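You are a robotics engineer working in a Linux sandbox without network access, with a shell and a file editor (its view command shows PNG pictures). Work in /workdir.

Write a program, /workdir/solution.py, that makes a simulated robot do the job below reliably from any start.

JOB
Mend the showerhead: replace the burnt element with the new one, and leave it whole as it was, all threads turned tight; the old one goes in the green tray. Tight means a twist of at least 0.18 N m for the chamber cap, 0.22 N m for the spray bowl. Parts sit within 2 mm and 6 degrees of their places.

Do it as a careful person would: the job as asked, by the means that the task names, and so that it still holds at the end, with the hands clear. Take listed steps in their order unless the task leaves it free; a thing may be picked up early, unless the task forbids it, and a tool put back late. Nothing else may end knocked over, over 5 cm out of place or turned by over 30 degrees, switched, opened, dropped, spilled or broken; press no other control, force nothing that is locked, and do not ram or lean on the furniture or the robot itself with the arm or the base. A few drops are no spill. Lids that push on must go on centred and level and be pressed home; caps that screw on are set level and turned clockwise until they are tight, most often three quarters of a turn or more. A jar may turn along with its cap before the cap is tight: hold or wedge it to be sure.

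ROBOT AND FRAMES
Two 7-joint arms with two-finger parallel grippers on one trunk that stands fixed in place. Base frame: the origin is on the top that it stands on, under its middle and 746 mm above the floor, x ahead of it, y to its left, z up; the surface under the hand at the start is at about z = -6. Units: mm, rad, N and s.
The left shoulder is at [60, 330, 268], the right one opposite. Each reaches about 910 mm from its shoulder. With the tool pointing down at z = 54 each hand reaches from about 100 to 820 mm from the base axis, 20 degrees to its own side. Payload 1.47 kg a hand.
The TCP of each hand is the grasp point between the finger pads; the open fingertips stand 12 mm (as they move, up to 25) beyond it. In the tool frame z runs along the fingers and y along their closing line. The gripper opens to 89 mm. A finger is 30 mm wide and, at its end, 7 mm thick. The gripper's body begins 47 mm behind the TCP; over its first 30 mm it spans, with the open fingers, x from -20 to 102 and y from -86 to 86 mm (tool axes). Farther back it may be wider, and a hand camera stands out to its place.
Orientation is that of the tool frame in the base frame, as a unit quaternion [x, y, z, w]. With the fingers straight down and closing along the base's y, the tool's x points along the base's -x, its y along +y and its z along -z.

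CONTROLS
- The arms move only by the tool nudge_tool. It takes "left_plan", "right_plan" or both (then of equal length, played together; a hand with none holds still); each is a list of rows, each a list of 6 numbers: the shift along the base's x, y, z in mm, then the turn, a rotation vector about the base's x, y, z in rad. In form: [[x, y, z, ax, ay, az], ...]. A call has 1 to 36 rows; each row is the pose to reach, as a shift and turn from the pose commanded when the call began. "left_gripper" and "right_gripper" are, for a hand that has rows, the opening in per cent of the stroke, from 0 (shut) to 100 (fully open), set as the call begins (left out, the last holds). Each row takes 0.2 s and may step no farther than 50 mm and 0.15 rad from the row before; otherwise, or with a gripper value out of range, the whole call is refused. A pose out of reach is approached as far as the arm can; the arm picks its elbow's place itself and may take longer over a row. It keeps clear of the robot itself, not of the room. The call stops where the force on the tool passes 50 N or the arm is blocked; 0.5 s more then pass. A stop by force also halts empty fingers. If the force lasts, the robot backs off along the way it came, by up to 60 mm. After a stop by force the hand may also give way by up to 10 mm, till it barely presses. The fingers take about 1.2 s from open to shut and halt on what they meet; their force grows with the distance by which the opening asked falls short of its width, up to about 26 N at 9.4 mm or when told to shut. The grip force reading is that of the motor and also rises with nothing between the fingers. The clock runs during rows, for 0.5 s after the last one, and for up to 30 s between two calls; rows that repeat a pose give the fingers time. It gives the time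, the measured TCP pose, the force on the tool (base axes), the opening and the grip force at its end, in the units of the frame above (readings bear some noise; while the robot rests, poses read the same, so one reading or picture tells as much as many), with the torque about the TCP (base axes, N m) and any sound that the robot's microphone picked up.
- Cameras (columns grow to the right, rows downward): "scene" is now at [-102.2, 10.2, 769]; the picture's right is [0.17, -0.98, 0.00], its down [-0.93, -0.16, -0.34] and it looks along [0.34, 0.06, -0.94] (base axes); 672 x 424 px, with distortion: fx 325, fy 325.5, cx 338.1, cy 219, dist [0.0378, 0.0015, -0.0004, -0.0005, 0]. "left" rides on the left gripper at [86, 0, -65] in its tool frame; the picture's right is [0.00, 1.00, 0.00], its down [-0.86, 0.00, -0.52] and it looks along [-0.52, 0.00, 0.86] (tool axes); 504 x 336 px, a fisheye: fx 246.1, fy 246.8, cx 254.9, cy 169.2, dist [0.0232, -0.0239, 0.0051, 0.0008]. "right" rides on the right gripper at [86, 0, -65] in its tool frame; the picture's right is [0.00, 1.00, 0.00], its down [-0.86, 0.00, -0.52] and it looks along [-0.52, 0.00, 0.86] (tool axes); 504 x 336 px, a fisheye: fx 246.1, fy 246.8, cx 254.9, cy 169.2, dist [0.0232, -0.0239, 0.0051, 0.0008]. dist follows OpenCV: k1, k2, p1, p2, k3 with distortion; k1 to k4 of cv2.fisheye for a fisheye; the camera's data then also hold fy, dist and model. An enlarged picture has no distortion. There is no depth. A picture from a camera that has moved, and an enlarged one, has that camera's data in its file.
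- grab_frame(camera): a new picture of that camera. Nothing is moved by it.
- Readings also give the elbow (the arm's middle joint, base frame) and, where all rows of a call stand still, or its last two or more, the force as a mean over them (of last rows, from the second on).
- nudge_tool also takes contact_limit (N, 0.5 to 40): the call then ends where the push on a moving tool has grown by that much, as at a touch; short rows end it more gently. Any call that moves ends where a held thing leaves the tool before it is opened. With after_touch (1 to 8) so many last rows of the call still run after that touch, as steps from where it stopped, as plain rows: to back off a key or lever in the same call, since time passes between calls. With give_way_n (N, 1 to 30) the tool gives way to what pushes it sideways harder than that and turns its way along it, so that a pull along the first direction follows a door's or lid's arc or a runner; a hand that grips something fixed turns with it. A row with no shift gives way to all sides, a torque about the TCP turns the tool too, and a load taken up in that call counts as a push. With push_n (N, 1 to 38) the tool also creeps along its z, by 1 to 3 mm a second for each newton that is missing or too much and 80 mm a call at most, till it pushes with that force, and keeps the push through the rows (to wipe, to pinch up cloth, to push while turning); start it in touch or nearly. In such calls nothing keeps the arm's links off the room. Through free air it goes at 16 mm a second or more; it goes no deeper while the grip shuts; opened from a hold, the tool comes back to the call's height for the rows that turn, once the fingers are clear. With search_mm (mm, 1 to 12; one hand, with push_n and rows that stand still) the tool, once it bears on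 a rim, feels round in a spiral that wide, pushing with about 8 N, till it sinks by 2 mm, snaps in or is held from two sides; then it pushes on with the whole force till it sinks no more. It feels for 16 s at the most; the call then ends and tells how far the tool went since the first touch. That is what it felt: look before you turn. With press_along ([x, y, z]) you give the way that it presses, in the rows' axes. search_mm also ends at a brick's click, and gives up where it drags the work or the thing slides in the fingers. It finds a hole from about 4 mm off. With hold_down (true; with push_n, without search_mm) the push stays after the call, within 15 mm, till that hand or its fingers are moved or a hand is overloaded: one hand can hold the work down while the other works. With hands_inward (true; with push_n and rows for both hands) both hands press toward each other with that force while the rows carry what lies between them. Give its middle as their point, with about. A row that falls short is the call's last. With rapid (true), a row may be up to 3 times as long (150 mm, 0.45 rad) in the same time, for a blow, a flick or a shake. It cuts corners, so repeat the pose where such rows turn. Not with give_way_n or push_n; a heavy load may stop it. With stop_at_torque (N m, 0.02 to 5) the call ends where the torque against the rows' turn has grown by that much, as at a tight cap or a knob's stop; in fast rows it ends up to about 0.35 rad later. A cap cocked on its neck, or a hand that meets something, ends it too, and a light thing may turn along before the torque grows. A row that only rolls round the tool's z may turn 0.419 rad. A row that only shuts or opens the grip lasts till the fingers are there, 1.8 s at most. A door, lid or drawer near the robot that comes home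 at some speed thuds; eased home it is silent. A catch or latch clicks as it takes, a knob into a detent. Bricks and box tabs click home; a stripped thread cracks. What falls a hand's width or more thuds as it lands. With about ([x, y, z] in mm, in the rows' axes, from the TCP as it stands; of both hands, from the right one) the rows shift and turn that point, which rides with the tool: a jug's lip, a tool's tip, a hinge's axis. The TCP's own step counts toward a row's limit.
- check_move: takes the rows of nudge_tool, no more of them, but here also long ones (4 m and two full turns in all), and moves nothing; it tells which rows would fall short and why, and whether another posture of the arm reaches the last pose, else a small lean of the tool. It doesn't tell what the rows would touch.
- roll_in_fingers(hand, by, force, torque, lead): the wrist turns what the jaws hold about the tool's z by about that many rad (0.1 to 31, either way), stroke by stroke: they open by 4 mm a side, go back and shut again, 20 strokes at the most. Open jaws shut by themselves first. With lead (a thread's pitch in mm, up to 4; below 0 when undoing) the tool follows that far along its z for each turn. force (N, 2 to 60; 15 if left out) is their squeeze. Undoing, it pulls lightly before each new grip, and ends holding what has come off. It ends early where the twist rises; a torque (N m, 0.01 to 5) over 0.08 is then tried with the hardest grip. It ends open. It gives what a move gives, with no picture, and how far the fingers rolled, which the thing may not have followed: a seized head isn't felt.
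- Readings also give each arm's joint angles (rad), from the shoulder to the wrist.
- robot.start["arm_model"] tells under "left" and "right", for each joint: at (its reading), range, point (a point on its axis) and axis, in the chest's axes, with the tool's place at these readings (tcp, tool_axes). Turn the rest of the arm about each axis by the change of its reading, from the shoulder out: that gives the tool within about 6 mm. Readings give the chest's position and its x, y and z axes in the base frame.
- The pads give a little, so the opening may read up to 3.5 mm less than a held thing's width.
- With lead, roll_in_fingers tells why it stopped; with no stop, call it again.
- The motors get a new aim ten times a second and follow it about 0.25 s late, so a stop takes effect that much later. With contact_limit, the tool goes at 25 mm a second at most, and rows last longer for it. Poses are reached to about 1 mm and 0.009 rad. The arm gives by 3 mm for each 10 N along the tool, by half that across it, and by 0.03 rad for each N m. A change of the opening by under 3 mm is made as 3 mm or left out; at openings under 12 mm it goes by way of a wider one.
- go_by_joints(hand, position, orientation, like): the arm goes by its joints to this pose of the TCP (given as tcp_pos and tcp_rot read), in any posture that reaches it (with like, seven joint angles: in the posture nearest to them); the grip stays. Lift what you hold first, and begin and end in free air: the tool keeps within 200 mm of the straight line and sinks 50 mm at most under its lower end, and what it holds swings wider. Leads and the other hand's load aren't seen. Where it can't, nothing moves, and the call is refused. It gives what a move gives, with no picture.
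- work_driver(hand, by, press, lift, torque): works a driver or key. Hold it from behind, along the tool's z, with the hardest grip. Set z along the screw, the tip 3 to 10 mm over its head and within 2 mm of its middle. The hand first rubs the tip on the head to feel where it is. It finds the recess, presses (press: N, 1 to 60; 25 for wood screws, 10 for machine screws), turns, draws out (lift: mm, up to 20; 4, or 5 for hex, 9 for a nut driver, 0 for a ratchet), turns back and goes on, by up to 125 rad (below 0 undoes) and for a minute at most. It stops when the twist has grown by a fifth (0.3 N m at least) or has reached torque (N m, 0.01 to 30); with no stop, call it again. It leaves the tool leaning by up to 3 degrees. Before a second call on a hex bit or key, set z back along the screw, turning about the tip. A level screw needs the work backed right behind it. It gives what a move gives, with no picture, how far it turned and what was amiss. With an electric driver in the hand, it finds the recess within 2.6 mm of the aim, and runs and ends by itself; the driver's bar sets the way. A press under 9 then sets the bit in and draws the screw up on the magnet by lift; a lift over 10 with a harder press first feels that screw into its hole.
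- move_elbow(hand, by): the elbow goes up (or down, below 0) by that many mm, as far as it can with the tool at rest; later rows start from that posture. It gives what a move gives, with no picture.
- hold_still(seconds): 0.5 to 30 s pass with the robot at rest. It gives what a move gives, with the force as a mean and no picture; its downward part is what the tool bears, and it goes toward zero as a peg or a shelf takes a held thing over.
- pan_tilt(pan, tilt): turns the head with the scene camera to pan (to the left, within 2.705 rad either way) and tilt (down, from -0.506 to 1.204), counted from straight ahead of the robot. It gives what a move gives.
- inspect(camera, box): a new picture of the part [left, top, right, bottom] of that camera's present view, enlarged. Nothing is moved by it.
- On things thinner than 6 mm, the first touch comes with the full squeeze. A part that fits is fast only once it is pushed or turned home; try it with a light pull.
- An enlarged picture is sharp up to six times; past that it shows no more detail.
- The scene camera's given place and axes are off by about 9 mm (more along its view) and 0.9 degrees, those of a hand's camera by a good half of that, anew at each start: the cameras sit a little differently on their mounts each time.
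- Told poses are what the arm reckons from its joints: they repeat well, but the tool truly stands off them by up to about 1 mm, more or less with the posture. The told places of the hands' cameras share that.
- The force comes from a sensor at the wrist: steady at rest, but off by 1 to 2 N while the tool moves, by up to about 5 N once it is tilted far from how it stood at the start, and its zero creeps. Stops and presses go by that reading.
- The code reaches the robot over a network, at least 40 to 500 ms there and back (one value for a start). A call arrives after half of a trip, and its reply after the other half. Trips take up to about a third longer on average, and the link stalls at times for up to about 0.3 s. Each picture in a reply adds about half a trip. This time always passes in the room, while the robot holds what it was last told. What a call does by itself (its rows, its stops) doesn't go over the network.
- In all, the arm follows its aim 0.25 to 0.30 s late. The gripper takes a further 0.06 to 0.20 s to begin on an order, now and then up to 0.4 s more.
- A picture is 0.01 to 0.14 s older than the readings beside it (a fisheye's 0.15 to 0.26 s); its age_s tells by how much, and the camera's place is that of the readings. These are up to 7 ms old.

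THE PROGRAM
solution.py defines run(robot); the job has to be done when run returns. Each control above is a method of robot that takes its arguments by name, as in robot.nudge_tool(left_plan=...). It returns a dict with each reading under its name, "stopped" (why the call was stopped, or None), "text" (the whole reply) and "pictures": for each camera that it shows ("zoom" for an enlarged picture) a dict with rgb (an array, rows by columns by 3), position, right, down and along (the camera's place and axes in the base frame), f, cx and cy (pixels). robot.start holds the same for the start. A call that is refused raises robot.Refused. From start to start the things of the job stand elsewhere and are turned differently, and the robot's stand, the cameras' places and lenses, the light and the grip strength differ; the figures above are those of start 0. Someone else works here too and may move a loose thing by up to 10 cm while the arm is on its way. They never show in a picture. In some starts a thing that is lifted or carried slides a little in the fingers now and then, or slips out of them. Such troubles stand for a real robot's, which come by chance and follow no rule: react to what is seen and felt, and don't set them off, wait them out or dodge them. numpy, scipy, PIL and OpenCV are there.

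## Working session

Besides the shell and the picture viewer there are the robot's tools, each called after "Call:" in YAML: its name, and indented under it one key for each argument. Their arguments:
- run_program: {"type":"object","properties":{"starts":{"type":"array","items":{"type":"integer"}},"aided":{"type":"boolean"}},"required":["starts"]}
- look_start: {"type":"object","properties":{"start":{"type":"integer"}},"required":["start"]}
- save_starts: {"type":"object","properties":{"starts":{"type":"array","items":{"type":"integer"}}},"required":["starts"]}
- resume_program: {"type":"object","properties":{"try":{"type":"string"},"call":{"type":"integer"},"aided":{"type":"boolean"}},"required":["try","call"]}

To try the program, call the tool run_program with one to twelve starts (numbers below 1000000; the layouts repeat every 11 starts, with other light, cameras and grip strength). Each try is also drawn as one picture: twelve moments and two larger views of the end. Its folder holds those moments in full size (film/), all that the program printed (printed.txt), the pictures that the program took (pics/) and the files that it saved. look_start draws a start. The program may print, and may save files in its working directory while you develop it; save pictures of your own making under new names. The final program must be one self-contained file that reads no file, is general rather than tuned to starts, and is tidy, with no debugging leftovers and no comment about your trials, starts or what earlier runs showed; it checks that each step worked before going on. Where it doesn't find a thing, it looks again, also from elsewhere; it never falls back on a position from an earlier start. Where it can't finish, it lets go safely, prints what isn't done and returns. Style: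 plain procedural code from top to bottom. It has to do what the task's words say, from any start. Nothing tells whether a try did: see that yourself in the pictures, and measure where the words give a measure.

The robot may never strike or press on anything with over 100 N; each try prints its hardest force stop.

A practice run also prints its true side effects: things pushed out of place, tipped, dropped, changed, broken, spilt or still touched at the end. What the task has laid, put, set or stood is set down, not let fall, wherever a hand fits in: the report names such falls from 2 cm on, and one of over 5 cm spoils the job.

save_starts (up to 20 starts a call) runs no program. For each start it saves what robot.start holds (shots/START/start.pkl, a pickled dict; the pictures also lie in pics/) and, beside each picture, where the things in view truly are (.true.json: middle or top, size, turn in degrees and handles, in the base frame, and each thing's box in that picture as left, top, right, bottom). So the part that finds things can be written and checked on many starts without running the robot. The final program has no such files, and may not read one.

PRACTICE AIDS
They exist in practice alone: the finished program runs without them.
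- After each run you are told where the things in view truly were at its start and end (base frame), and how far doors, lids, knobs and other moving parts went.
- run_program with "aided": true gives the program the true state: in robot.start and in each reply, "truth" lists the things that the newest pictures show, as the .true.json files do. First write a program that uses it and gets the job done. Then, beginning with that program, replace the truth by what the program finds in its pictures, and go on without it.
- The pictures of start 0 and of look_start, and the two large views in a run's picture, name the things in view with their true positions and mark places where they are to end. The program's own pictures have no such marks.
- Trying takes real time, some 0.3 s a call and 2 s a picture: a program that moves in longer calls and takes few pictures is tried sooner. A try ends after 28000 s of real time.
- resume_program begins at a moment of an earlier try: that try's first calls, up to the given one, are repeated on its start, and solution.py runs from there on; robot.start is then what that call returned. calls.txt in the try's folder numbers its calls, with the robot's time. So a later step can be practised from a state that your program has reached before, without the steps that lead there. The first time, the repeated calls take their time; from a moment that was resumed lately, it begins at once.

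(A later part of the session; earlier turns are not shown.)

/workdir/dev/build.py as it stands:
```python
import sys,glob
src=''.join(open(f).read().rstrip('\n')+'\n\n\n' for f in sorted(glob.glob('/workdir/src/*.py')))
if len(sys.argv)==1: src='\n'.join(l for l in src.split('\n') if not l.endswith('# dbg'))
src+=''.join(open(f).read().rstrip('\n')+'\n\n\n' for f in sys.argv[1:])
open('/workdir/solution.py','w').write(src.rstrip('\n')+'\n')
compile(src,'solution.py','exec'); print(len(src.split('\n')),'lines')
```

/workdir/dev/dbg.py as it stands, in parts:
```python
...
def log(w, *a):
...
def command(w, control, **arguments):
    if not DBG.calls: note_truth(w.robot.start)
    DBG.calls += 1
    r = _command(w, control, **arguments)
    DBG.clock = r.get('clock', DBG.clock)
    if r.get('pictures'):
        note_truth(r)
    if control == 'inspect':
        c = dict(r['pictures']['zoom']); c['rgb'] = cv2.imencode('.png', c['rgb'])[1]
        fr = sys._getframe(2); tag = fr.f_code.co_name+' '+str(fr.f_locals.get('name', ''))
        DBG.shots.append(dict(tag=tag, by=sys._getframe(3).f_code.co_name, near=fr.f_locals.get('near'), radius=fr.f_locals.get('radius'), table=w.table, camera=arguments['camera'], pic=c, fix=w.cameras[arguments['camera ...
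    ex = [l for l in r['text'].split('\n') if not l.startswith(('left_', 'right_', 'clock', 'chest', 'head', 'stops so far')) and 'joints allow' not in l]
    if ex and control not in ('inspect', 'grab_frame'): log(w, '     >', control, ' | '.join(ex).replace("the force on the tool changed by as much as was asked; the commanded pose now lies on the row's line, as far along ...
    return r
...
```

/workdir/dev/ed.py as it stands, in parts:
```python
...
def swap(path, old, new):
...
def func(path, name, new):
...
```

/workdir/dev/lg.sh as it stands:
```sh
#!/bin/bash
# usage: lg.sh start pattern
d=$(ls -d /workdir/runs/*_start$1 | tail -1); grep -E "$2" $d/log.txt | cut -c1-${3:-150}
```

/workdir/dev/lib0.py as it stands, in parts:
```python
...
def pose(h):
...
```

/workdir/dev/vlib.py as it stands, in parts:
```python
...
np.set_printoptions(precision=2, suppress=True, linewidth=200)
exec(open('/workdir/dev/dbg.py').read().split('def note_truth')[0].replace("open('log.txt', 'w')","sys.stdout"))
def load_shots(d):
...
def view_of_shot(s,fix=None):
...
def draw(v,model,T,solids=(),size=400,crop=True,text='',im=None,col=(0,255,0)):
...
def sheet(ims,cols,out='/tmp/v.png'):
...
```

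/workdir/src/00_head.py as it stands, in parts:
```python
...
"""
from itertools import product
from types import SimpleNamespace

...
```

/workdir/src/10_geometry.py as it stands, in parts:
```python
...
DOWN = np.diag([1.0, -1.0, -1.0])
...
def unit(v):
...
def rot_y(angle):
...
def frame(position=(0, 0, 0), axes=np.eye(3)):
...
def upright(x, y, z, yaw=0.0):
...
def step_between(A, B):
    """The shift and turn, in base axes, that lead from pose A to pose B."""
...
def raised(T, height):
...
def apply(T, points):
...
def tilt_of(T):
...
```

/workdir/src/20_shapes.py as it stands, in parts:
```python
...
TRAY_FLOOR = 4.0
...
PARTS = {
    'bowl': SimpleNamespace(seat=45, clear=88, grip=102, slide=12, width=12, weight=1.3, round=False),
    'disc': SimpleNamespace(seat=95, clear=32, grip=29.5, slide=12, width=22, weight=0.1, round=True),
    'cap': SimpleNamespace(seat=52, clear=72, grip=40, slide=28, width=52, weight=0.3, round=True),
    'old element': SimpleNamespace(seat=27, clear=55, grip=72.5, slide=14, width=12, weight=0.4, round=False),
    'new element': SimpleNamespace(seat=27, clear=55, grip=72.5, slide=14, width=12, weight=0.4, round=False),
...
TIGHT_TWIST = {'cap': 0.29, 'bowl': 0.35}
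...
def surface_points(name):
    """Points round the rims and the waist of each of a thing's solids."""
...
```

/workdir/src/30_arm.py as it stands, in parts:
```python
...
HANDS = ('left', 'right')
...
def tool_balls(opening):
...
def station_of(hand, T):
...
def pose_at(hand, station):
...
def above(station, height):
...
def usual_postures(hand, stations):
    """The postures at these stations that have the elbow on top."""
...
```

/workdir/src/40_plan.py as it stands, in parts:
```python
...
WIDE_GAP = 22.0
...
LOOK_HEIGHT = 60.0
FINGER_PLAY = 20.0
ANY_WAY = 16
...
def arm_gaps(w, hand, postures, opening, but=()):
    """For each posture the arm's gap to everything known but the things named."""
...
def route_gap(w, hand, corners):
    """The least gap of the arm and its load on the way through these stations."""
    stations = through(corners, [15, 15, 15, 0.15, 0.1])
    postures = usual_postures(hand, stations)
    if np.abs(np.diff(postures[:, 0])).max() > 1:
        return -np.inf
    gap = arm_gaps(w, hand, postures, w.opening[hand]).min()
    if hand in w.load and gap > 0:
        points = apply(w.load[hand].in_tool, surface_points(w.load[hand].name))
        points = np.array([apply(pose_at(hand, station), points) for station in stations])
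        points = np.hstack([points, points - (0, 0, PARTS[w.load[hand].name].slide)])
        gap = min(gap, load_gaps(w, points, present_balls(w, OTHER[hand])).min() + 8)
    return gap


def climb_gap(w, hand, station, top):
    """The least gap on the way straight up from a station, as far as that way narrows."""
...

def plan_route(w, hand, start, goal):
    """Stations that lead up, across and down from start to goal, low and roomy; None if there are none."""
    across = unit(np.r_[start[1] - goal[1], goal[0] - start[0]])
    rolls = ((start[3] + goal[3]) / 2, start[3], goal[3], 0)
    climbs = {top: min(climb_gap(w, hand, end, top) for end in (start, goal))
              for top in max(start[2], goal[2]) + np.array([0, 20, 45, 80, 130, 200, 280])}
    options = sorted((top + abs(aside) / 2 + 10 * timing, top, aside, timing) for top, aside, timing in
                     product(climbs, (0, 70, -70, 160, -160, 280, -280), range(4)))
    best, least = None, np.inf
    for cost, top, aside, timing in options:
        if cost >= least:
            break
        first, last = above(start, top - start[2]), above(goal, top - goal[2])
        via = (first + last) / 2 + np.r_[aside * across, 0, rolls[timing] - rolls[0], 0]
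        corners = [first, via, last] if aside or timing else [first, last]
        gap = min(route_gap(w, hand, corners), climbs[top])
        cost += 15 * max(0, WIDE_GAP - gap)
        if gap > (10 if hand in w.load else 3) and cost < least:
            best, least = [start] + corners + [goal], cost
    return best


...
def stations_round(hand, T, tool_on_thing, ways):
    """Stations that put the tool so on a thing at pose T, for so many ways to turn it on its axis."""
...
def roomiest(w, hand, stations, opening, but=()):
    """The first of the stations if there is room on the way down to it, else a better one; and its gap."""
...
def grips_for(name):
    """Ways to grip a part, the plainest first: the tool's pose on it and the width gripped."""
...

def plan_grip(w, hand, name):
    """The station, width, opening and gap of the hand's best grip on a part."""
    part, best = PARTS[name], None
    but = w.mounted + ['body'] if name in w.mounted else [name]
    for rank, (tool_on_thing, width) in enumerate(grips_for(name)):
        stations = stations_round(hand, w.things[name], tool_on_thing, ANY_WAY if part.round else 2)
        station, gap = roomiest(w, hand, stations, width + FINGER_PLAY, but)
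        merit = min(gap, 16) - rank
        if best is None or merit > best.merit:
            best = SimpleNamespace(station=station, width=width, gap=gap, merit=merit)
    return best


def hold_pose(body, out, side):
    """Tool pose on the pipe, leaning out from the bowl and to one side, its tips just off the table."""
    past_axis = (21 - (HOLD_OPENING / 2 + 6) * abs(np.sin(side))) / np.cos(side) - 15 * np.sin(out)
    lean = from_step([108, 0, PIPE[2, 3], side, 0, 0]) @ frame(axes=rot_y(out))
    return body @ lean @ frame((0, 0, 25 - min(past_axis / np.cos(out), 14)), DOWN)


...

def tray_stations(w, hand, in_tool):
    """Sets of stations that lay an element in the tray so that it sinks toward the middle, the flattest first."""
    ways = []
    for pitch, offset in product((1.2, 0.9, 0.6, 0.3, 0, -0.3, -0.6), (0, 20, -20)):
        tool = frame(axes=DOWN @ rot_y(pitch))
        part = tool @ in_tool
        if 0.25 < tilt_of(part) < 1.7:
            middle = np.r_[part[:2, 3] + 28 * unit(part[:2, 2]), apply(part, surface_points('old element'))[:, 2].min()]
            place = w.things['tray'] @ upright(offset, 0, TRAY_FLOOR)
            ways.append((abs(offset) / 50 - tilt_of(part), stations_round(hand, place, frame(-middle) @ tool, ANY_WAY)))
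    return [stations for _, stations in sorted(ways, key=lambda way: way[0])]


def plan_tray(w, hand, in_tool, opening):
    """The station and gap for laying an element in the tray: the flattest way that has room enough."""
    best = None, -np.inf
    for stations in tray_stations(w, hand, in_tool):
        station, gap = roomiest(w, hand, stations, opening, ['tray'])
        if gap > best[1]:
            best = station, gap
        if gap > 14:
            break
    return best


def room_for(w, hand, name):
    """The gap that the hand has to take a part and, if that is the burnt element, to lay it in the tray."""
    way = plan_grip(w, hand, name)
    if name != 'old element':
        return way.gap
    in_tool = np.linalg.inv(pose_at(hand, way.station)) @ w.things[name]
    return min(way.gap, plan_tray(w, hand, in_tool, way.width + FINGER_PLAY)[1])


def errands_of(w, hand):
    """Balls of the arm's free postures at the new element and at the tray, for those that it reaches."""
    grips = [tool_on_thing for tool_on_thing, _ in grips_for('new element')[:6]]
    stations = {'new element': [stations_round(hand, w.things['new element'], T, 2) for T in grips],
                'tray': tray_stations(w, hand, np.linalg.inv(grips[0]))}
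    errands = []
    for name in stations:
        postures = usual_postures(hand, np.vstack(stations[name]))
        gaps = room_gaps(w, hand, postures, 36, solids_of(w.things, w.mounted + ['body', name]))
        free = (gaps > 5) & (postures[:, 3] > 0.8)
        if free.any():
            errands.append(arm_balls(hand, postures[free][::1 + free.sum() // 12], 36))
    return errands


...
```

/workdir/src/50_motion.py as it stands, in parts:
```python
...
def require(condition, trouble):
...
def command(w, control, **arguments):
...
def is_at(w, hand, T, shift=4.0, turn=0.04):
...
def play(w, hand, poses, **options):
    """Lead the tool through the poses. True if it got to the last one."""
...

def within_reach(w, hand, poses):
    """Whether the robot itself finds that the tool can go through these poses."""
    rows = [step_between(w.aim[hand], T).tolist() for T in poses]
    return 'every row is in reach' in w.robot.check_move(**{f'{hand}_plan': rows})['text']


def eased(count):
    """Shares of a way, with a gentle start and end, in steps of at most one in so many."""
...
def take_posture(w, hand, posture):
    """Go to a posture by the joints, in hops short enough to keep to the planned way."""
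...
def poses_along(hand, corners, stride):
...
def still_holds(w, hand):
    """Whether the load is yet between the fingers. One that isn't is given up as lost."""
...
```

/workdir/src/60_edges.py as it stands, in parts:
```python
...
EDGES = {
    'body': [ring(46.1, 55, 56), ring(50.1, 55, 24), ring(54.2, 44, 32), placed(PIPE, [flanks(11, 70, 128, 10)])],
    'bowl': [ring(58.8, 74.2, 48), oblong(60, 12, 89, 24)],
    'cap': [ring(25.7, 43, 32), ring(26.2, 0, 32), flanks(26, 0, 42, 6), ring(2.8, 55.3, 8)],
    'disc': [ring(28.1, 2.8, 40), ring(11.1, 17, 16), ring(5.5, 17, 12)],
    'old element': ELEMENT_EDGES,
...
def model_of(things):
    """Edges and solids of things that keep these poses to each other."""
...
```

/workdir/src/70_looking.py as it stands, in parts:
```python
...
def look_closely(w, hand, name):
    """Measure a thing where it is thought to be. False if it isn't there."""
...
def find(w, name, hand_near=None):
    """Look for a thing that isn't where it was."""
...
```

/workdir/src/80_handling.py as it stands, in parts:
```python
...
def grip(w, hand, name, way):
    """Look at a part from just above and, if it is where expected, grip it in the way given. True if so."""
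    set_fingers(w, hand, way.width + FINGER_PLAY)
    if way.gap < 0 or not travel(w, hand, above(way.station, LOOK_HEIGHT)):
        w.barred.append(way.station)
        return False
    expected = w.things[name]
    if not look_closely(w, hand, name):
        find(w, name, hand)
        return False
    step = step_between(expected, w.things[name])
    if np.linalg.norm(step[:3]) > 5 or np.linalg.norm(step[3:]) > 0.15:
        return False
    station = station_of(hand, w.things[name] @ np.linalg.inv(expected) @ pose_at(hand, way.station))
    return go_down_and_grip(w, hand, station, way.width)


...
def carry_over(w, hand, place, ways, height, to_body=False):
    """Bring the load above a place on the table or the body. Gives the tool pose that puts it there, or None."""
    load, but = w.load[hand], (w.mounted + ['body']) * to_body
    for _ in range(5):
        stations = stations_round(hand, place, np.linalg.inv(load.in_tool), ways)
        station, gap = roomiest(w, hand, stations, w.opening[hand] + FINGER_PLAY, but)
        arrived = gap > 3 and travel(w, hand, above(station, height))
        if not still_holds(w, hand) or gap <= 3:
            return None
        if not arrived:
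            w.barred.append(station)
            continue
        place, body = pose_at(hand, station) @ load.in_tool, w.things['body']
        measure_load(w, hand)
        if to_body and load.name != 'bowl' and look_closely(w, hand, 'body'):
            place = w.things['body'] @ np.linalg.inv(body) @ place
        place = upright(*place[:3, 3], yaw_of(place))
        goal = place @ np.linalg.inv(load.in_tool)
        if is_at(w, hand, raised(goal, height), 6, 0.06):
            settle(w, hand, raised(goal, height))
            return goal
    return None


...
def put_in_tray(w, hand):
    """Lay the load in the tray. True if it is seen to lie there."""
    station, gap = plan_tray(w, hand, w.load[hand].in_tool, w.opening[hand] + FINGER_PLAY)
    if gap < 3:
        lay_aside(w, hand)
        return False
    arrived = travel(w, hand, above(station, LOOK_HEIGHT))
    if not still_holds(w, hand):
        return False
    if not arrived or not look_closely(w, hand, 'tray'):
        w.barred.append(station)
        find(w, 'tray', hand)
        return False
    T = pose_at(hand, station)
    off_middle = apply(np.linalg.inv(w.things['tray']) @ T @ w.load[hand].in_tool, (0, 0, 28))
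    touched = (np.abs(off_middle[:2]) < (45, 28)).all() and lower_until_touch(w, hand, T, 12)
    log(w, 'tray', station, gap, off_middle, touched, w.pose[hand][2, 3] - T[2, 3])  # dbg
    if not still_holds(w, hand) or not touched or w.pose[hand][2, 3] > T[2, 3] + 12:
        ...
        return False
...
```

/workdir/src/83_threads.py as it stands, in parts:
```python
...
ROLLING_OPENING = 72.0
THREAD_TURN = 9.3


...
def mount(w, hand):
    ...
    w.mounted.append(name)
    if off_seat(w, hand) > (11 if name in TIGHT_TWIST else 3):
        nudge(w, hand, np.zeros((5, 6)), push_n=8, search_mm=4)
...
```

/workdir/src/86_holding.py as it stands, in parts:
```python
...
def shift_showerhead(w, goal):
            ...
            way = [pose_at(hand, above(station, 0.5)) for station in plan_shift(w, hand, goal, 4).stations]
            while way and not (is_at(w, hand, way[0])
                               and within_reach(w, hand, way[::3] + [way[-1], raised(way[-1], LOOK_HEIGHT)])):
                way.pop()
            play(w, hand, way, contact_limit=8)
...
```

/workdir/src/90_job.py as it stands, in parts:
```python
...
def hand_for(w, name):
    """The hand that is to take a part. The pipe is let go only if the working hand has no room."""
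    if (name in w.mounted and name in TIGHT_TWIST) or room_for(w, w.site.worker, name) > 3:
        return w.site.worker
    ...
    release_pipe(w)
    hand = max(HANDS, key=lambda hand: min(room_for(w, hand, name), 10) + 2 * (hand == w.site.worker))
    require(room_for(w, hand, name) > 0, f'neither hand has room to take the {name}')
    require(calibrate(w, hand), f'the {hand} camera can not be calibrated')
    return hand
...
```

```bash
cd /workdir && cat > /tmp/e.py <<'EOF'
exec(open('/workdir/dev/ed.py').read())
swap('00_head.py', "from itertools import product\n", "from heapq import heappop, heappush\nfrom itertools import islice, product\n")
swap('40_plan.py', """    postures = usual_postures(hand, stations)
    if np.abs(np.diff(postures[:, 0])).max() > 1:
        return -np.inf
    gap = arm_gaps(w, hand, postures, w.opening[hand]).min()
""", """    gap = arm_gaps(w, hand, usual_postures(hand, stations), w.opening[hand]).min()
""")
func('40_plan.py', 'plan_route', '''
def plan_routes(w, hand, start, goal):
    """Lists of stations that lead up, across and down from start to goal, the low and roomy ones first."""
    across = unit(np.r_[start[1] - goal[1], goal[0] - start[0]])
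    halfway = (start[3:] + goal[3:]) / 2
    attitudes = (halfway, start[3:], goal[3:], (start[3], goal[4]), (goal[3], start[4]), (0, 0))
    climbs = {top: min(climb_gap(w, hand, end, top) for end in (start, goal))
              for top in max(start[2], goal[2]) + np.array([0, 20, 45, 80, 130, 200, 280])}
    options = sorted((top + abs(aside) / 2 + 8 * timing, top, aside, timing, False) for top, aside, timing in
                     product(climbs, (0, 70, -70, 160, -160, 280, -280), range(len(attitudes))))
    least_gap = 8 if hand in w.load else 3
    while options:
        cost, top, aside, timing, checked = heappop(options)
        first, last = above(start, top - start[2]), above(goal, top - goal[2])
        via = np.r_[(first + last)[:2] / 2 + aside * across, top, attitudes[timing]]
        corners = [first, via, last] if aside or timing else [first, last]
        if checked:
            yield [start] + corners + [goal]
        elif climbs[top] > least_gap:
            gap = min(route_gap(w, hand, corners), climbs[top] + 8)
            if gap > least_gap:
                heappush(options, (cost + 15 * max(0, WIDE_GAP - gap), top, aside, timing, True))
''')
func('40_plan.py', 'room_for', '')
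func('40_plan.py', 'plan_grip', '')
func('40_plan.py', 'tray_stations', '')
func('40_plan.py', 'plan_tray', '')
func('70_looking.py', 'seat_of', '')
swap('40_plan.py', 'def hold_pose(', '''def tray_stations(w, hand, in_tool, opening):
    """Sets of stations that lay an element in the tray so that it sinks toward the middle, the flattest first."""
    rim, balls, ways = apply(w.things['tray'], EDGES['tray'][0][:, :3]), tool_balls(opening), []
    for pitch, offset in product((1.2, 0.9, 0.6, 0.3, 0, -0.3, -0.6), (0, 20, -20)):
        tool = frame(axes=DOWN @ rot_y(pitch))
        part = tool @ in_tool
        lowest = apply(part, surface_points('old element'))[:, 2].min()
        on_floor = frame(-np.r_[part[:2, 3] + 28 * unit(part[:2, 2]), lowest]) @ tool
        stations = stations_round(hand, w.things['tray'] @ upright(offset, 0, TRAY_FLOOR), on_floor, ANY_WAY)
        free = [(cdist(rim, apply(pose_at(hand, station), balls[:, :3])) - balls[:, 3]).min() > 3
                for station in stations]
        if 0.25 < tilt_of(part) < 1.7 and any(free):
            ways.append((abs(offset) / 50 - tilt_of(part), stations[free]))
    return [stations for _, stations in sorted(ways, key=lambda way: way[0])]


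def plan_tray(w, hand, in_tool, opening):
    """The station and gap for laying an element in the tray: the flattest way that has room enough."""
    best = None, -np.inf
    for stations in tray_stations(w, hand, in_tool, opening):
        station, gap = roomiest(w, hand, stations, opening, ['tray'])
        if gap > best[1]:
            best = station, gap
        if gap > WIDE_GAP - 4:
            break
    return best


def seat_of(w, name):
    return w.things['body'] @ upright(0, 0, PARTS[name].seat, w.seat_yaw.get(name, np.pi / 2))


def onward_gap(w, hand, name, tool_on_thing, opening):
    """The gap that the hand will have where an element that it grips in this way has to go."""
    if name == 'old element':
        return plan_tray(w, hand, np.linalg.inv(tool_on_thing), opening)[1]
    stations = stations_round(hand, seat_of(w, name), tool_on_thing, 2)
    return roomiest(w, hand, stations, opening, w.mounted + ['body'])[1]


def plan_grip(w, hand, name):
    """The station, width and gap of the hand's best grip on a part."""
    part, best = PARTS[name], None
    but = w.mounted + ['body'] if name in w.mounted else [name]
    for rank, (tool_on_thing, width) in enumerate(grips_for(name)):
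        stations = stations_round(hand, w.things[name], tool_on_thing, ANY_WAY if part.round else 2)
        station, gap = roomiest(w, hand, stations, width + FINGER_PLAY, but)
        if 'element' in name and (best is None or min(gap, 16) - rank > best.merit):
            gap = min(gap, onward_gap(w, hand, name, tool_on_thing, width + FINGER_PLAY))
        merit = min(gap, 16) - rank
        if best is None or merit > best.merit:
            best = SimpleNamespace(station=station, width=width, gap=gap, merit=merit)
    return best


def hold_pose(''')
swap('40_plan.py', "tray_stations(w, hand, np.linalg.inv(grips[0]))", "tray_stations(w, hand, np.linalg.inv(grips[0]), 36)")
func('50_motion.py', 'within_reach', '''
def within_reach(w, hand, poses):
    """Whether the robot itself finds that the tool can go through these poses."""
    some = [poses[i] for i in np.linspace(0, len(poses) - 2, min(len(poses) - 1, 35)).round().astype(int)]
    rows = [step_between(w.aim[hand], T).tolist() for T in some + poses[-1:]]
    return 'every row is in reach' in command(w, 'check_move', **{f'{hand}_plan': rows})['text']
''')
func('50_motion.py', 'travel', '''
def travel(w, hand, station, height=0.0):
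    """Take the hand over and round everything to some height above a station, from where it can go down to it.
    True if it got there; if it is stopped, a load is taken back."""
    goal = above(station, height)
    routes = islice(plan_routes(w, hand, station_of(hand, w.pose[hand]), goal), 0, 9, 2)
    ways = (poses_along(hand, route, 22 if hand in w.load else 35) for route in routes)
    poses = next((way for way in ways if within_reach(w, hand, way + [pose_at(hand, station)])), None)
    arrived = poses is not None and play(w, hand, poses)
    log(w, 'travel' if poses else 'NO ROUTE', hand, len(poses or ()), goal, arrived, w.posture[hand] - usual_postures(hand, goal)[0])  # dbg
    if hand not in w.load and (not arrived or abs(w.posture[hand][2]) > 1.9 or abs(w.posture[hand][4]) > 0.8):
        take_posture(w, hand, usual_postures(hand, goal)[0])
        return is_at(w, hand, pose_at(hand, goal), 8) and within_reach(w, hand, [pose_at(hand, station)])
    if poses and not arrived and still_holds(w, hand):
        steps = np.array([step_between(w.pose[hand], T) for T in poses]) * np.repeat([1, 100], 3)
        play(w, hand, poses[np.linalg.norm(steps, axis=1).argmin()::-1])
    return arrived
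''')
swap('80_handling.py', "travel(w, hand, above(way.station, LOOK_HEIGHT))", "travel(w, hand, way.station, LOOK_HEIGHT)")
swap('80_handling.py', "travel(w, hand, above(station, height))", "travel(w, hand, station, height)")
swap('80_handling.py', "travel(w, hand, above(station, LOOK_HEIGHT))", "travel(w, hand, station, LOOK_HEIGHT)")
swap('80_handling.py', """    if not arrived or not look_closely(w, hand, 'tray'):
        w.barred.append(station)
        find(w, 'tray', hand)
        return False
""", """    if not arrived or not look_closely(w, hand, 'tray'):
        w.barred.append(station)
        if arrived:
            find(w, 'tray', hand)
        return False
""")
swap('86_holding.py', """            while way and not (is_at(w, hand, way[0])
                               and within_reach(w, hand, way[::3] + [way[-1], raised(way[-1], LOOK_HEIGHT)])):
""", """            while way and not (is_at(w, hand, way[0]) and within_reach(w, hand, way + [raised(way[-1], LOOK_HEIGHT)])):
""")
swap('83_threads.py', "THREAD_TURN = 9.3\n", "THREAD_TURN = 9.36\n")
swap('83_threads.py', "(11 if name in TIGHT_TWIST else 3)", "(8 if name in TIGHT_TWIST else 3)")
s=open('/workdir/src/90_job.py').read()
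s=s.replace("room_for(w, w.site.worker, name)","plan_grip(w, w.site.worker, name).gap")
s=s.replace("""    hand = max(HANDS, key=lambda hand: min(room_for(w, hand, name), 10) + 2 * (hand == w.site.worker))
    require(room_for(w, hand, name) > 0, f'neither hand has room to take the {name}')
""","""    gaps = {hand: plan_grip(w, hand, name).gap for hand in HANDS}
    hand = max(HANDS, key=lambda hand: min(gaps[hand], 10) + 2 * (hand == w.site.worker))
    require(gaps[hand] > 0, f'neither hand has room to take the {name}')
""")
open('/workdir/src/90_job.py','w').write(s)
EOF
python3 /tmp/e.py
python3 - <<'EOF'
s=open('/workdir/dev/dbg.py').read()
s=s.replace("if ex and control not in ('inspect', 'grab_frame'):","if ex and control not in ('inspect', 'grab_frame') and 'every row is in reach' not in r['text']:")
open('/workdir/dev/dbg.py','w').write(s)
EOF
python3 dev/build.py dev/dbg.py;  dev/lg.sh 28 'SEEN body|HELD|searched|seated' 170 | cut -c1-4,11-
```

```text
1892 lines
 57  SEEN body [0. 0. 0.] err [-0.18 -0.46 -1.51] -0.9 tilt 0
166  HELD bowl [-0.12  0.62  1.13] 0.36 true [ 0.4   0.59 -1.3 ] 0
183  HELD disc [ 0.13  0.46 -0.69] 0.55 true [ 0.81 -0.48 -1.81] 0
232  HELD cap [-0.5   0.23  1.22] 0.75 true [ 0.64 -0.48  1.1 ] 1
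244  SEEN body [ 0.7  -0.53  0.8 ] err [ 0.62 -0.06 -0.7 ] -0.7 tilt 0
326  HELD new element [-0.63  0.28 -2.5 ] 0.79 true [ 0.17  0.27 -1.91] 0
327  SEEN body [-0.22  0.05  0.96] err [ 1.07 -0.01 -0.55] 0.3 tilt 0
331  searched new element 2.3 [0.7 0.  1.2]
332  seated new element 2.3 [ 0.3 -2.   5.9]
335  SEEN body [-0.98  0.42  0.91] err [ 1.09  0.41 -0.6 ] 0.4 tilt 0
339  SEEN body [-1.57 -0.73  0.09] err [-0.48 -0.32 -1.42] 0.5 tilt 0
353  HELD cap [ 0.21  0.52 -0.39] 0.27 true [ 2.09  0.33 -1.21] 0
354  SEEN body [ 0.98 -0.8   0.67] err [ 0.51 -1.11 -0.84] 0.6 tilt 0
383  seated cap 0.01 [0.4 0.4 0.8]
386  SEEN body [-0.53  0.91  0.64] err [-1.02  0.8  -0.86] 0.5 tilt 0
400  HELD disc [-0.2   0.79 -0.89] 0.53 true [ 1.13  0.66 -1.31] 0
401  SEEN body [ 2.48 -0.28  0.58] err [ 1.46  0.52 -0.93] 0.6 tilt 0
406  seated disc 1.09 [0.9 0.5 5.8]
409  SEEN body [ 0.12 -0.16  0.37] err [ 1.58  0.36 -1.14] 0.7 tilt 0
423  HELD bowl [-0.24 -0.2   0.63] 0.3 true [ 1.08 -0.18 -2.01] 0
456  seated bowl -1.59 [-1.7 -0.4  1.6]
```

Call:
run_program:
  starts: [20,28,29,30,31,32]
  aided: true

```text
start 20: the program ran to its end; ended at 847 s after 512 calls; force stops 0; side effects: none; picture: runs/029_start20/film.png
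truly, at the start (base frame, mm): showerhead body middle [122.0, -173.0, 23.0], turned -91.0 degrees; new element middle [229.0, -469.0, 23.0], turned 48.0 degrees; spray bowl middle [121.0, -211.0, 81.0], turned -91.0 degrees; showerhead leaflet middle [433.0, -107.0, 124.0], turned -78.0 degrees
truly, at the end (base frame, mm): showerhead body middle [129.0, -170.0, 23.0], turned -91.0 degrees; new element middle [129.0, -207.0, 50.0], turned 89.0 degrees; spray bowl middle [129.0, -208.0, 82.0], turned -88.0 degrees; burnt element middle [84.0, -527.0, 10.0], turned 89.0 degrees; green tray top [89.0, -529.0, -4.0], turned -90.0 degrees; small wooden block middle [209.0, -362.0, -1.0], turned -94.0 degrees
SLID new element [ 4.72  0.47 -4.71] 1 567.3
The showerhead is mended.
END new [ 1  1 58]t0 bowl[ 1  0 90]t0 old t 95 cpu 44

start 28: the program ran to its end; ended at 804 s after 466 calls; force stops 0; side effects: none; picture: runs/029_start28/film.png
truly, at the start (base frame, mm): showerhead body middle [176.0, 152.0, 22.0], turned -60.0 degrees; new element middle [178.0, 2.0, 22.0], turned 89.0 degrees; spray bowl middle [195.0, 118.0, 81.0], turned -60.0 degrees; green tray top [50.0, -175.0, -5.0], turned -119.0 degrees; showerhead leaflet middle [443.0, -52.0, 124.0], turned -92.0 degrees; small wooden block middle [236.0, -142.0, -2.0], turned -93.0 degrees
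truly, at the end (base frame, mm): showerhead body middle [175.0, 150.0, 22.0], turned -59.0 degrees; spray bowl middle [195.0, 117.0, 81.0], turned -57.0 degrees; burnt element middle [45.0, -169.0, 10.0], turned 104.0 degrees; green tray top [48.0, -172.0, -5.0], turned -121.0 degrees
The showerhead is mended.
END new [ 0  0 58]t0 bowl[ 0  0 90]t0 old t 95 cpu 32

start 29: the program ran to its end; ended at 746 s after 459 calls; force stops 0; side effects: none; picture: runs/029_start29/film.png
truly, at the start (base frame, mm): showerhead body middle [165.0, 142.0, 22.0], turned -52.0 degrees; new element middle [104.0, -15.0, 22.0], turned 155.0 degrees; spray bowl middle [189.0, 111.0, 80.0], turned -52.0 degrees; green tray top [74.0, -152.0, -5.0], turned -104.0 degrees; showerhead leaflet middle [388.0, 128.0, 123.0], turned -88.0 degrees; small wooden block middle [213.0, -25.0, -2.0], turned -88.0 degrees; tray middle [74.0, -152.0, 5.0], turned -104.0 degrees
truly, at the end (base frame, mm): showerhead body middle [166.0, 141.0, 22.0], turned -52.0 degrees; spray bowl middle [190.0, 111.0, 80.0], turned -162.0 degrees; burnt element middle [69.0, -148.0, 9.0], turned 97.0 degrees; green tray top [72.0, -144.0, -5.0], turned -106.0 degrees
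The showerhead is mended.
END new [-1  0 58]t0 bowl[ 0  0 89]t0 old t 95 cpu 34

start 30: the program ran to its end; ended at 937 s after 494 calls; force stops 0; side effects: none; picture: runs/029_start30/film.png
truly, at the start (base frame, mm): showerhead body middle [104.0, 179.0, 26.0], turned -88.0 degrees; new element middle [193.0, 37.0, 26.0], turned 49.0 degrees; spray bowl middle [106.0, 140.0, 85.0], turned -88.0 degrees; green tray top [85.0, -127.0, -1.0], turned -86.0 degrees; showerhead leaflet middle [385.0, 37.0, 128.0], turned -85.0 degrees; small wooden block middle [213.0, -81.0, 2.0], turned -84.0 degrees
truly, at the end (base frame, mm): showerhead body middle [116.0, 174.0, 26.0], turned -99.0 degrees; new element middle [110.0, 137.0, 53.0], turned 81.0 degrees; spray bowl middle [110.0, 136.0, 85.0], turned -98.0 degrees; burnt element middle [83.0, -129.0, 14.0], turned 94.0 degrees; green tray top [85.0, -131.0, -1.0], turned -85.0 degrees
MOVED bowl [-41.  84.] 776.0
The showerhead is mended.
END new [ 0  1 58]t0 bowl[ 0  0 90]t0 old t 95 cpu 40

start 31: the program ran to its end; ended at 873 s after 523 calls; force stops 0; side effects: none; picture: runs/029_start31/film.png
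truly, at the start (base frame, mm): showerhead body middle [122.0, -173.0, 29.0], turned -91.0 degrees; new element middle [229.0, -469.0, 29.0], turned 48.0 degrees; spray bowl middle [121.0, -211.0, 88.0], turned -91.0 degrees; green tray top [90.0, -531.0, 2.0], turned -89.0 degrees; showerhead leaflet middle [433.0, -107.0, 131.0], turned -78.0 degrees; small wooden block middle [209.0, -362.0, 5.0], turned -94.0 degrees
truly, at the end (base frame, mm): showerhead body middle [125.0, -164.0, 29.0], turned -90.0 degrees; new element middle [125.0, -203.0, 56.0], turned 89.0 degrees; spray bowl middle [125.0, -203.0, 88.0], turned -88.0 degrees; burnt element middle [91.0, -525.0, 17.0], turned 92.0 degrees; green tray top [90.0, -532.0, 2.0], turned -89.0 degrees; small wooden block middle [209.0, -362.0, 5.0], turned -94.0 degrees
SLID new element [-2.06  0.9   3.29] 0 575.6
The showerhead is mended.
END new [ 0  0 58]t0 bowl[ 0  0 90]t0 old t 95 cpu 43

start 32: the program ran to its end; ended at 445 s after 297 calls; force stops 0; side effects: shower bowl on the floor; picture: runs/029_start32/film.png
truly, at the start (base frame, mm): showerhead body middle [147.0, -132.0, 23.0], turned 90.0 degrees; new element middle [140.0, 18.0, 23.0], turned 32.0 degrees; spray bowl middle [147.0, -93.0, 81.0], turned 90.0 degrees; green tray top [193.0, 136.0, -4.0], turned 55.0 degrees; tray middle [193.0, 136.0, 6.0], turned 55.0 degrees
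truly, at the end (base frame, mm): showerhead body middle [157.0, -129.0, 23.0], turned 105.0 degrees; new element middle [140.0, 18.0, 23.0], turned 32.0 degrees; baffle disc middle [147.0, -91.0, 95.0], turned 105.0 degrees; chamber cap middle [147.0, -91.0, 71.0], turned 105.0 degrees; spray bowl middle [-59.0, 291.0, -691.0], turned -175.0 degrees; green tray top [193.0, 136.0, -4.0], turned 55.0 degrees
Stopped: row 21 steps farther than a row can; nothing moved.
Not done: take off the spray bowl, take off the baffle disc, take off the chamber cap, lay the burnt element in the tray, plug in the new element, screw the chamber cap tight, put back the baffle disc, screw the spray bowl tight.
END new [ -7 110  31]t0 bowl[-206  383 -683]t86 old t None cpu 43
```

```bash
cd /workdir && dev/lg.sh 32 '.' 200 | grep -v settle | awk '/pull True/{f=1} f' | cut -c1-4,11- | head -30; echo;  dev/lg.sh 29 '.' 150 | grep -v settle | awk '/touch bowl/{f=1} f' | cut -c1-4,11- | head -14
```

```text
155  pull True 1.1 3.7
159  travel left 17 [312.    28.53 162.84   0.87   0.  ] True [ 0.09  0.   -0.09 -0.   -0.02  0.    0.01]
160  best fit bowl [0.77 0.77]
160  HELD bowl [-0.   -0.23  0.16] 0.29 true [ 0.71  0.52 -1.  ] 0
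162       > nudge_tool stopped in row 10 (left hand): touch
162  set down True -0.01 [ 0.  -0.4 -0.1]
164       > nudge_tool heard: thud, thud
165  best fit bowl [0.05 0.04 0.03 0.02]
168  travel left 3 [312.88  27.93 152.84   0.88   0.  ] True [ 0.11  0.   -0.11 -0.01 -0.02  0.01  0.02]
169  best fit bowl [0.05 0.04 0.03 0.02]
170  spot left bowl [312.88  27.93] 120 [0.35 0.31 0.26 0.25]
171  best fit bowl [0.1  0.1  0.09 0.08]
172  best fit bowl [0.07 0.06 0.06 0.05]
173  best fit bowl [0.05 0.05 0.04 0.04]
177  spot scene bowl [312.88  27.93] 210 [0.33 0.33 0.32 0.31]
178  best fit bowl [0.07 0.07 0.06 0.06]
179  best fit bowl [0.07 0.07 0.06 0.06]
180  best fit bowl [0.05 0.05 0.05 0.05]
182  travel left 19 [271.15  71.58 377.86   0.06   0.35] True [ 0.81 -0.16 -0.46 -0.03 -0.54  0.15  0.49]
183  spot left bowl [312.88  27.93] 210 [0.34 0.34 0.32 0.32]
184  best fit bowl [0.07 0.07 0.06 0.05]
185  best fit bowl [0.07 0.07 0.06 0.05]
190  spot scene bowl [-87.12  27.93] 210 [0.38 0.37 0.31 0.29]
191  best fit bowl [0.09 0.06 0.05 0.05]
192  best fit bowl [0.1  0.09 0.09 0.07]
193  best fit bowl [0.08 0.07 0.06 0.06]
196  spot scene bowl [ 312.88 -372.07] 210 [0.34 0.25 0.19 0.18]
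197  best fit bowl [0.05 0.05 0.04 0.03]
198  best fit bowl [0.08 0.04 0.03 0.02]
201  spot scene bowl [312.88 427.93] 210 [0.18 0.18 0.16 0.16]

399  touch bowl 5.43 [-0.5 -0.2  0.1]
400  do up 2.71 [-1.  -1.1  2.5] 0.04 [219.2 129.2 141.1]
406  do up 5.85 [-1.8 -2.7  3.1] 0.04 [219.8 129.3 138.7]
412       > nudge_tool stopped in row 33 (right hand): the torque grew by the amount asked; the commanded pose is now the measured one
412  do up 8.99 [-0.4 -0.6  0.4] 0.03 [219.1 129.4 135.8]
419  do up 9.03 [ 0.  -0.2  0.1] 0.12 [219.2 128.7 135.8]
420  do up 9.08 [-1.2 -0.2  0. ] 0.18 [219.2 128.7 135.8]
421  do up 9.13 [-1.   0.   0.1] 0.21 [219.2 128.7 135.8]
422  do up 9.18 [-1.3 -0.6  0.1] 0.26 [219.1 128.7 135.7]
423  do up 9.23 [-1.  -0.7  0. ] 0.31 [219.1 128.7 135.7]
424  do up 9.28 [-1.2  0.1  0. ] 0.32 [219.1 128.7 135.7]
425  tight 9.28 0.36 [-1.3 -0.3 -0.2]
425  seated bowl -1.0 [-1.3 -0.3 -0.2]
428  best fit bowl [0.62 0.29 0.11 0.09]
```

View /workdir/runs/029_start32/film.png

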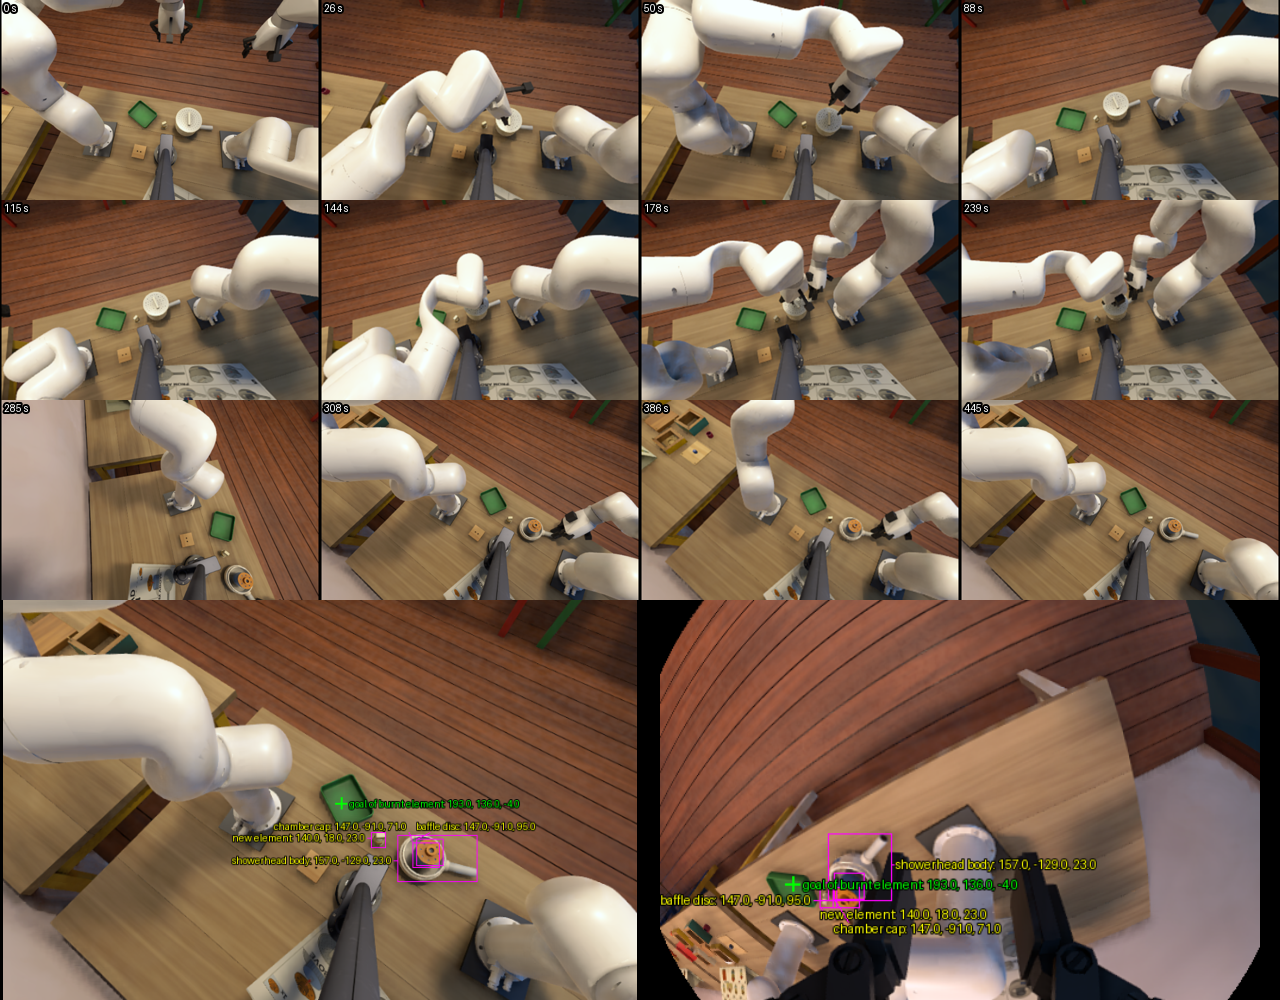

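```bash
cd /workdir && dev/lg.sh 32 'leaflet' 120; dev/lg.sh 21 'leaflet' 120; cat > dev/v11.py <<'EOF'
exec(open('/workdir/dev/vlib.py').read())
ims=[]; m=model_of({'leaflet':np.eye(4)})
for d in sys.argv[1:]:
    S=load_shots(d)
    last=[s for s in S if 'leaflet' in s['things']]
    for s in [s for s in S if s['tag']=='spot leaflet' and s['call']<=last[0]['call']][-3:]:
        v=view_of_shot(s)
        im=draw(v,m,last[0]['things']['leaflet'],size=420,crop=False,text=f"{d[-2:]} {s['call']} {s['radius']}")
        ims.append(im[:300])
sheet(ims,3)
EOF
python3 dev/v11.py runs/029_start32 runs/028_start21
```

```text
 10   14.6 spot scene leaflet (400, 0) 450 [0.46 0.3  0.25 0.18]
 11   14.6 best fit leaflet [0.52 0.3  0.26 0.22]
 11   14.6 SEEN leaflet [0. 0. 0.]
 50   69.3 spot scene leaflet [ 803.25 -374.63] 40 [0.27 0.24 0.12 0.11]
297  444.5 leaflet [-249.0, -127.0, 124.0] 70.0 0 [-8.0, 257.0]
  8   12.5 spot scene leaflet (400, 0) 450 [0.28 0.22 0.21 0.16]
 11   17.0 spot scene leaflet (-400, 0) 450 [0.63 0.43 0.39 0.37]
 12   17.0 best fit leaflet [0.75 0.61 0.32 0.27]
 12   17.0 SEEN leaflet [0. 0. 0.]
 47   79.3 spot scene leaflet [-244.96 -140.68] 40 [0.68 0.66 0.28 0.25]
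 48   79.3 best fit leaflet [0.69 0.66 0.29 0.26]
 48   79.3 SEEN leaflet [-6.26 13.37  0.86] err [-2.23 -0.32  0.75] 1.2 tilt 0
429  802.2 leaflet [-249.0, -127.0, 132.0] 70.0 0 [-1.0, 264.0]
```

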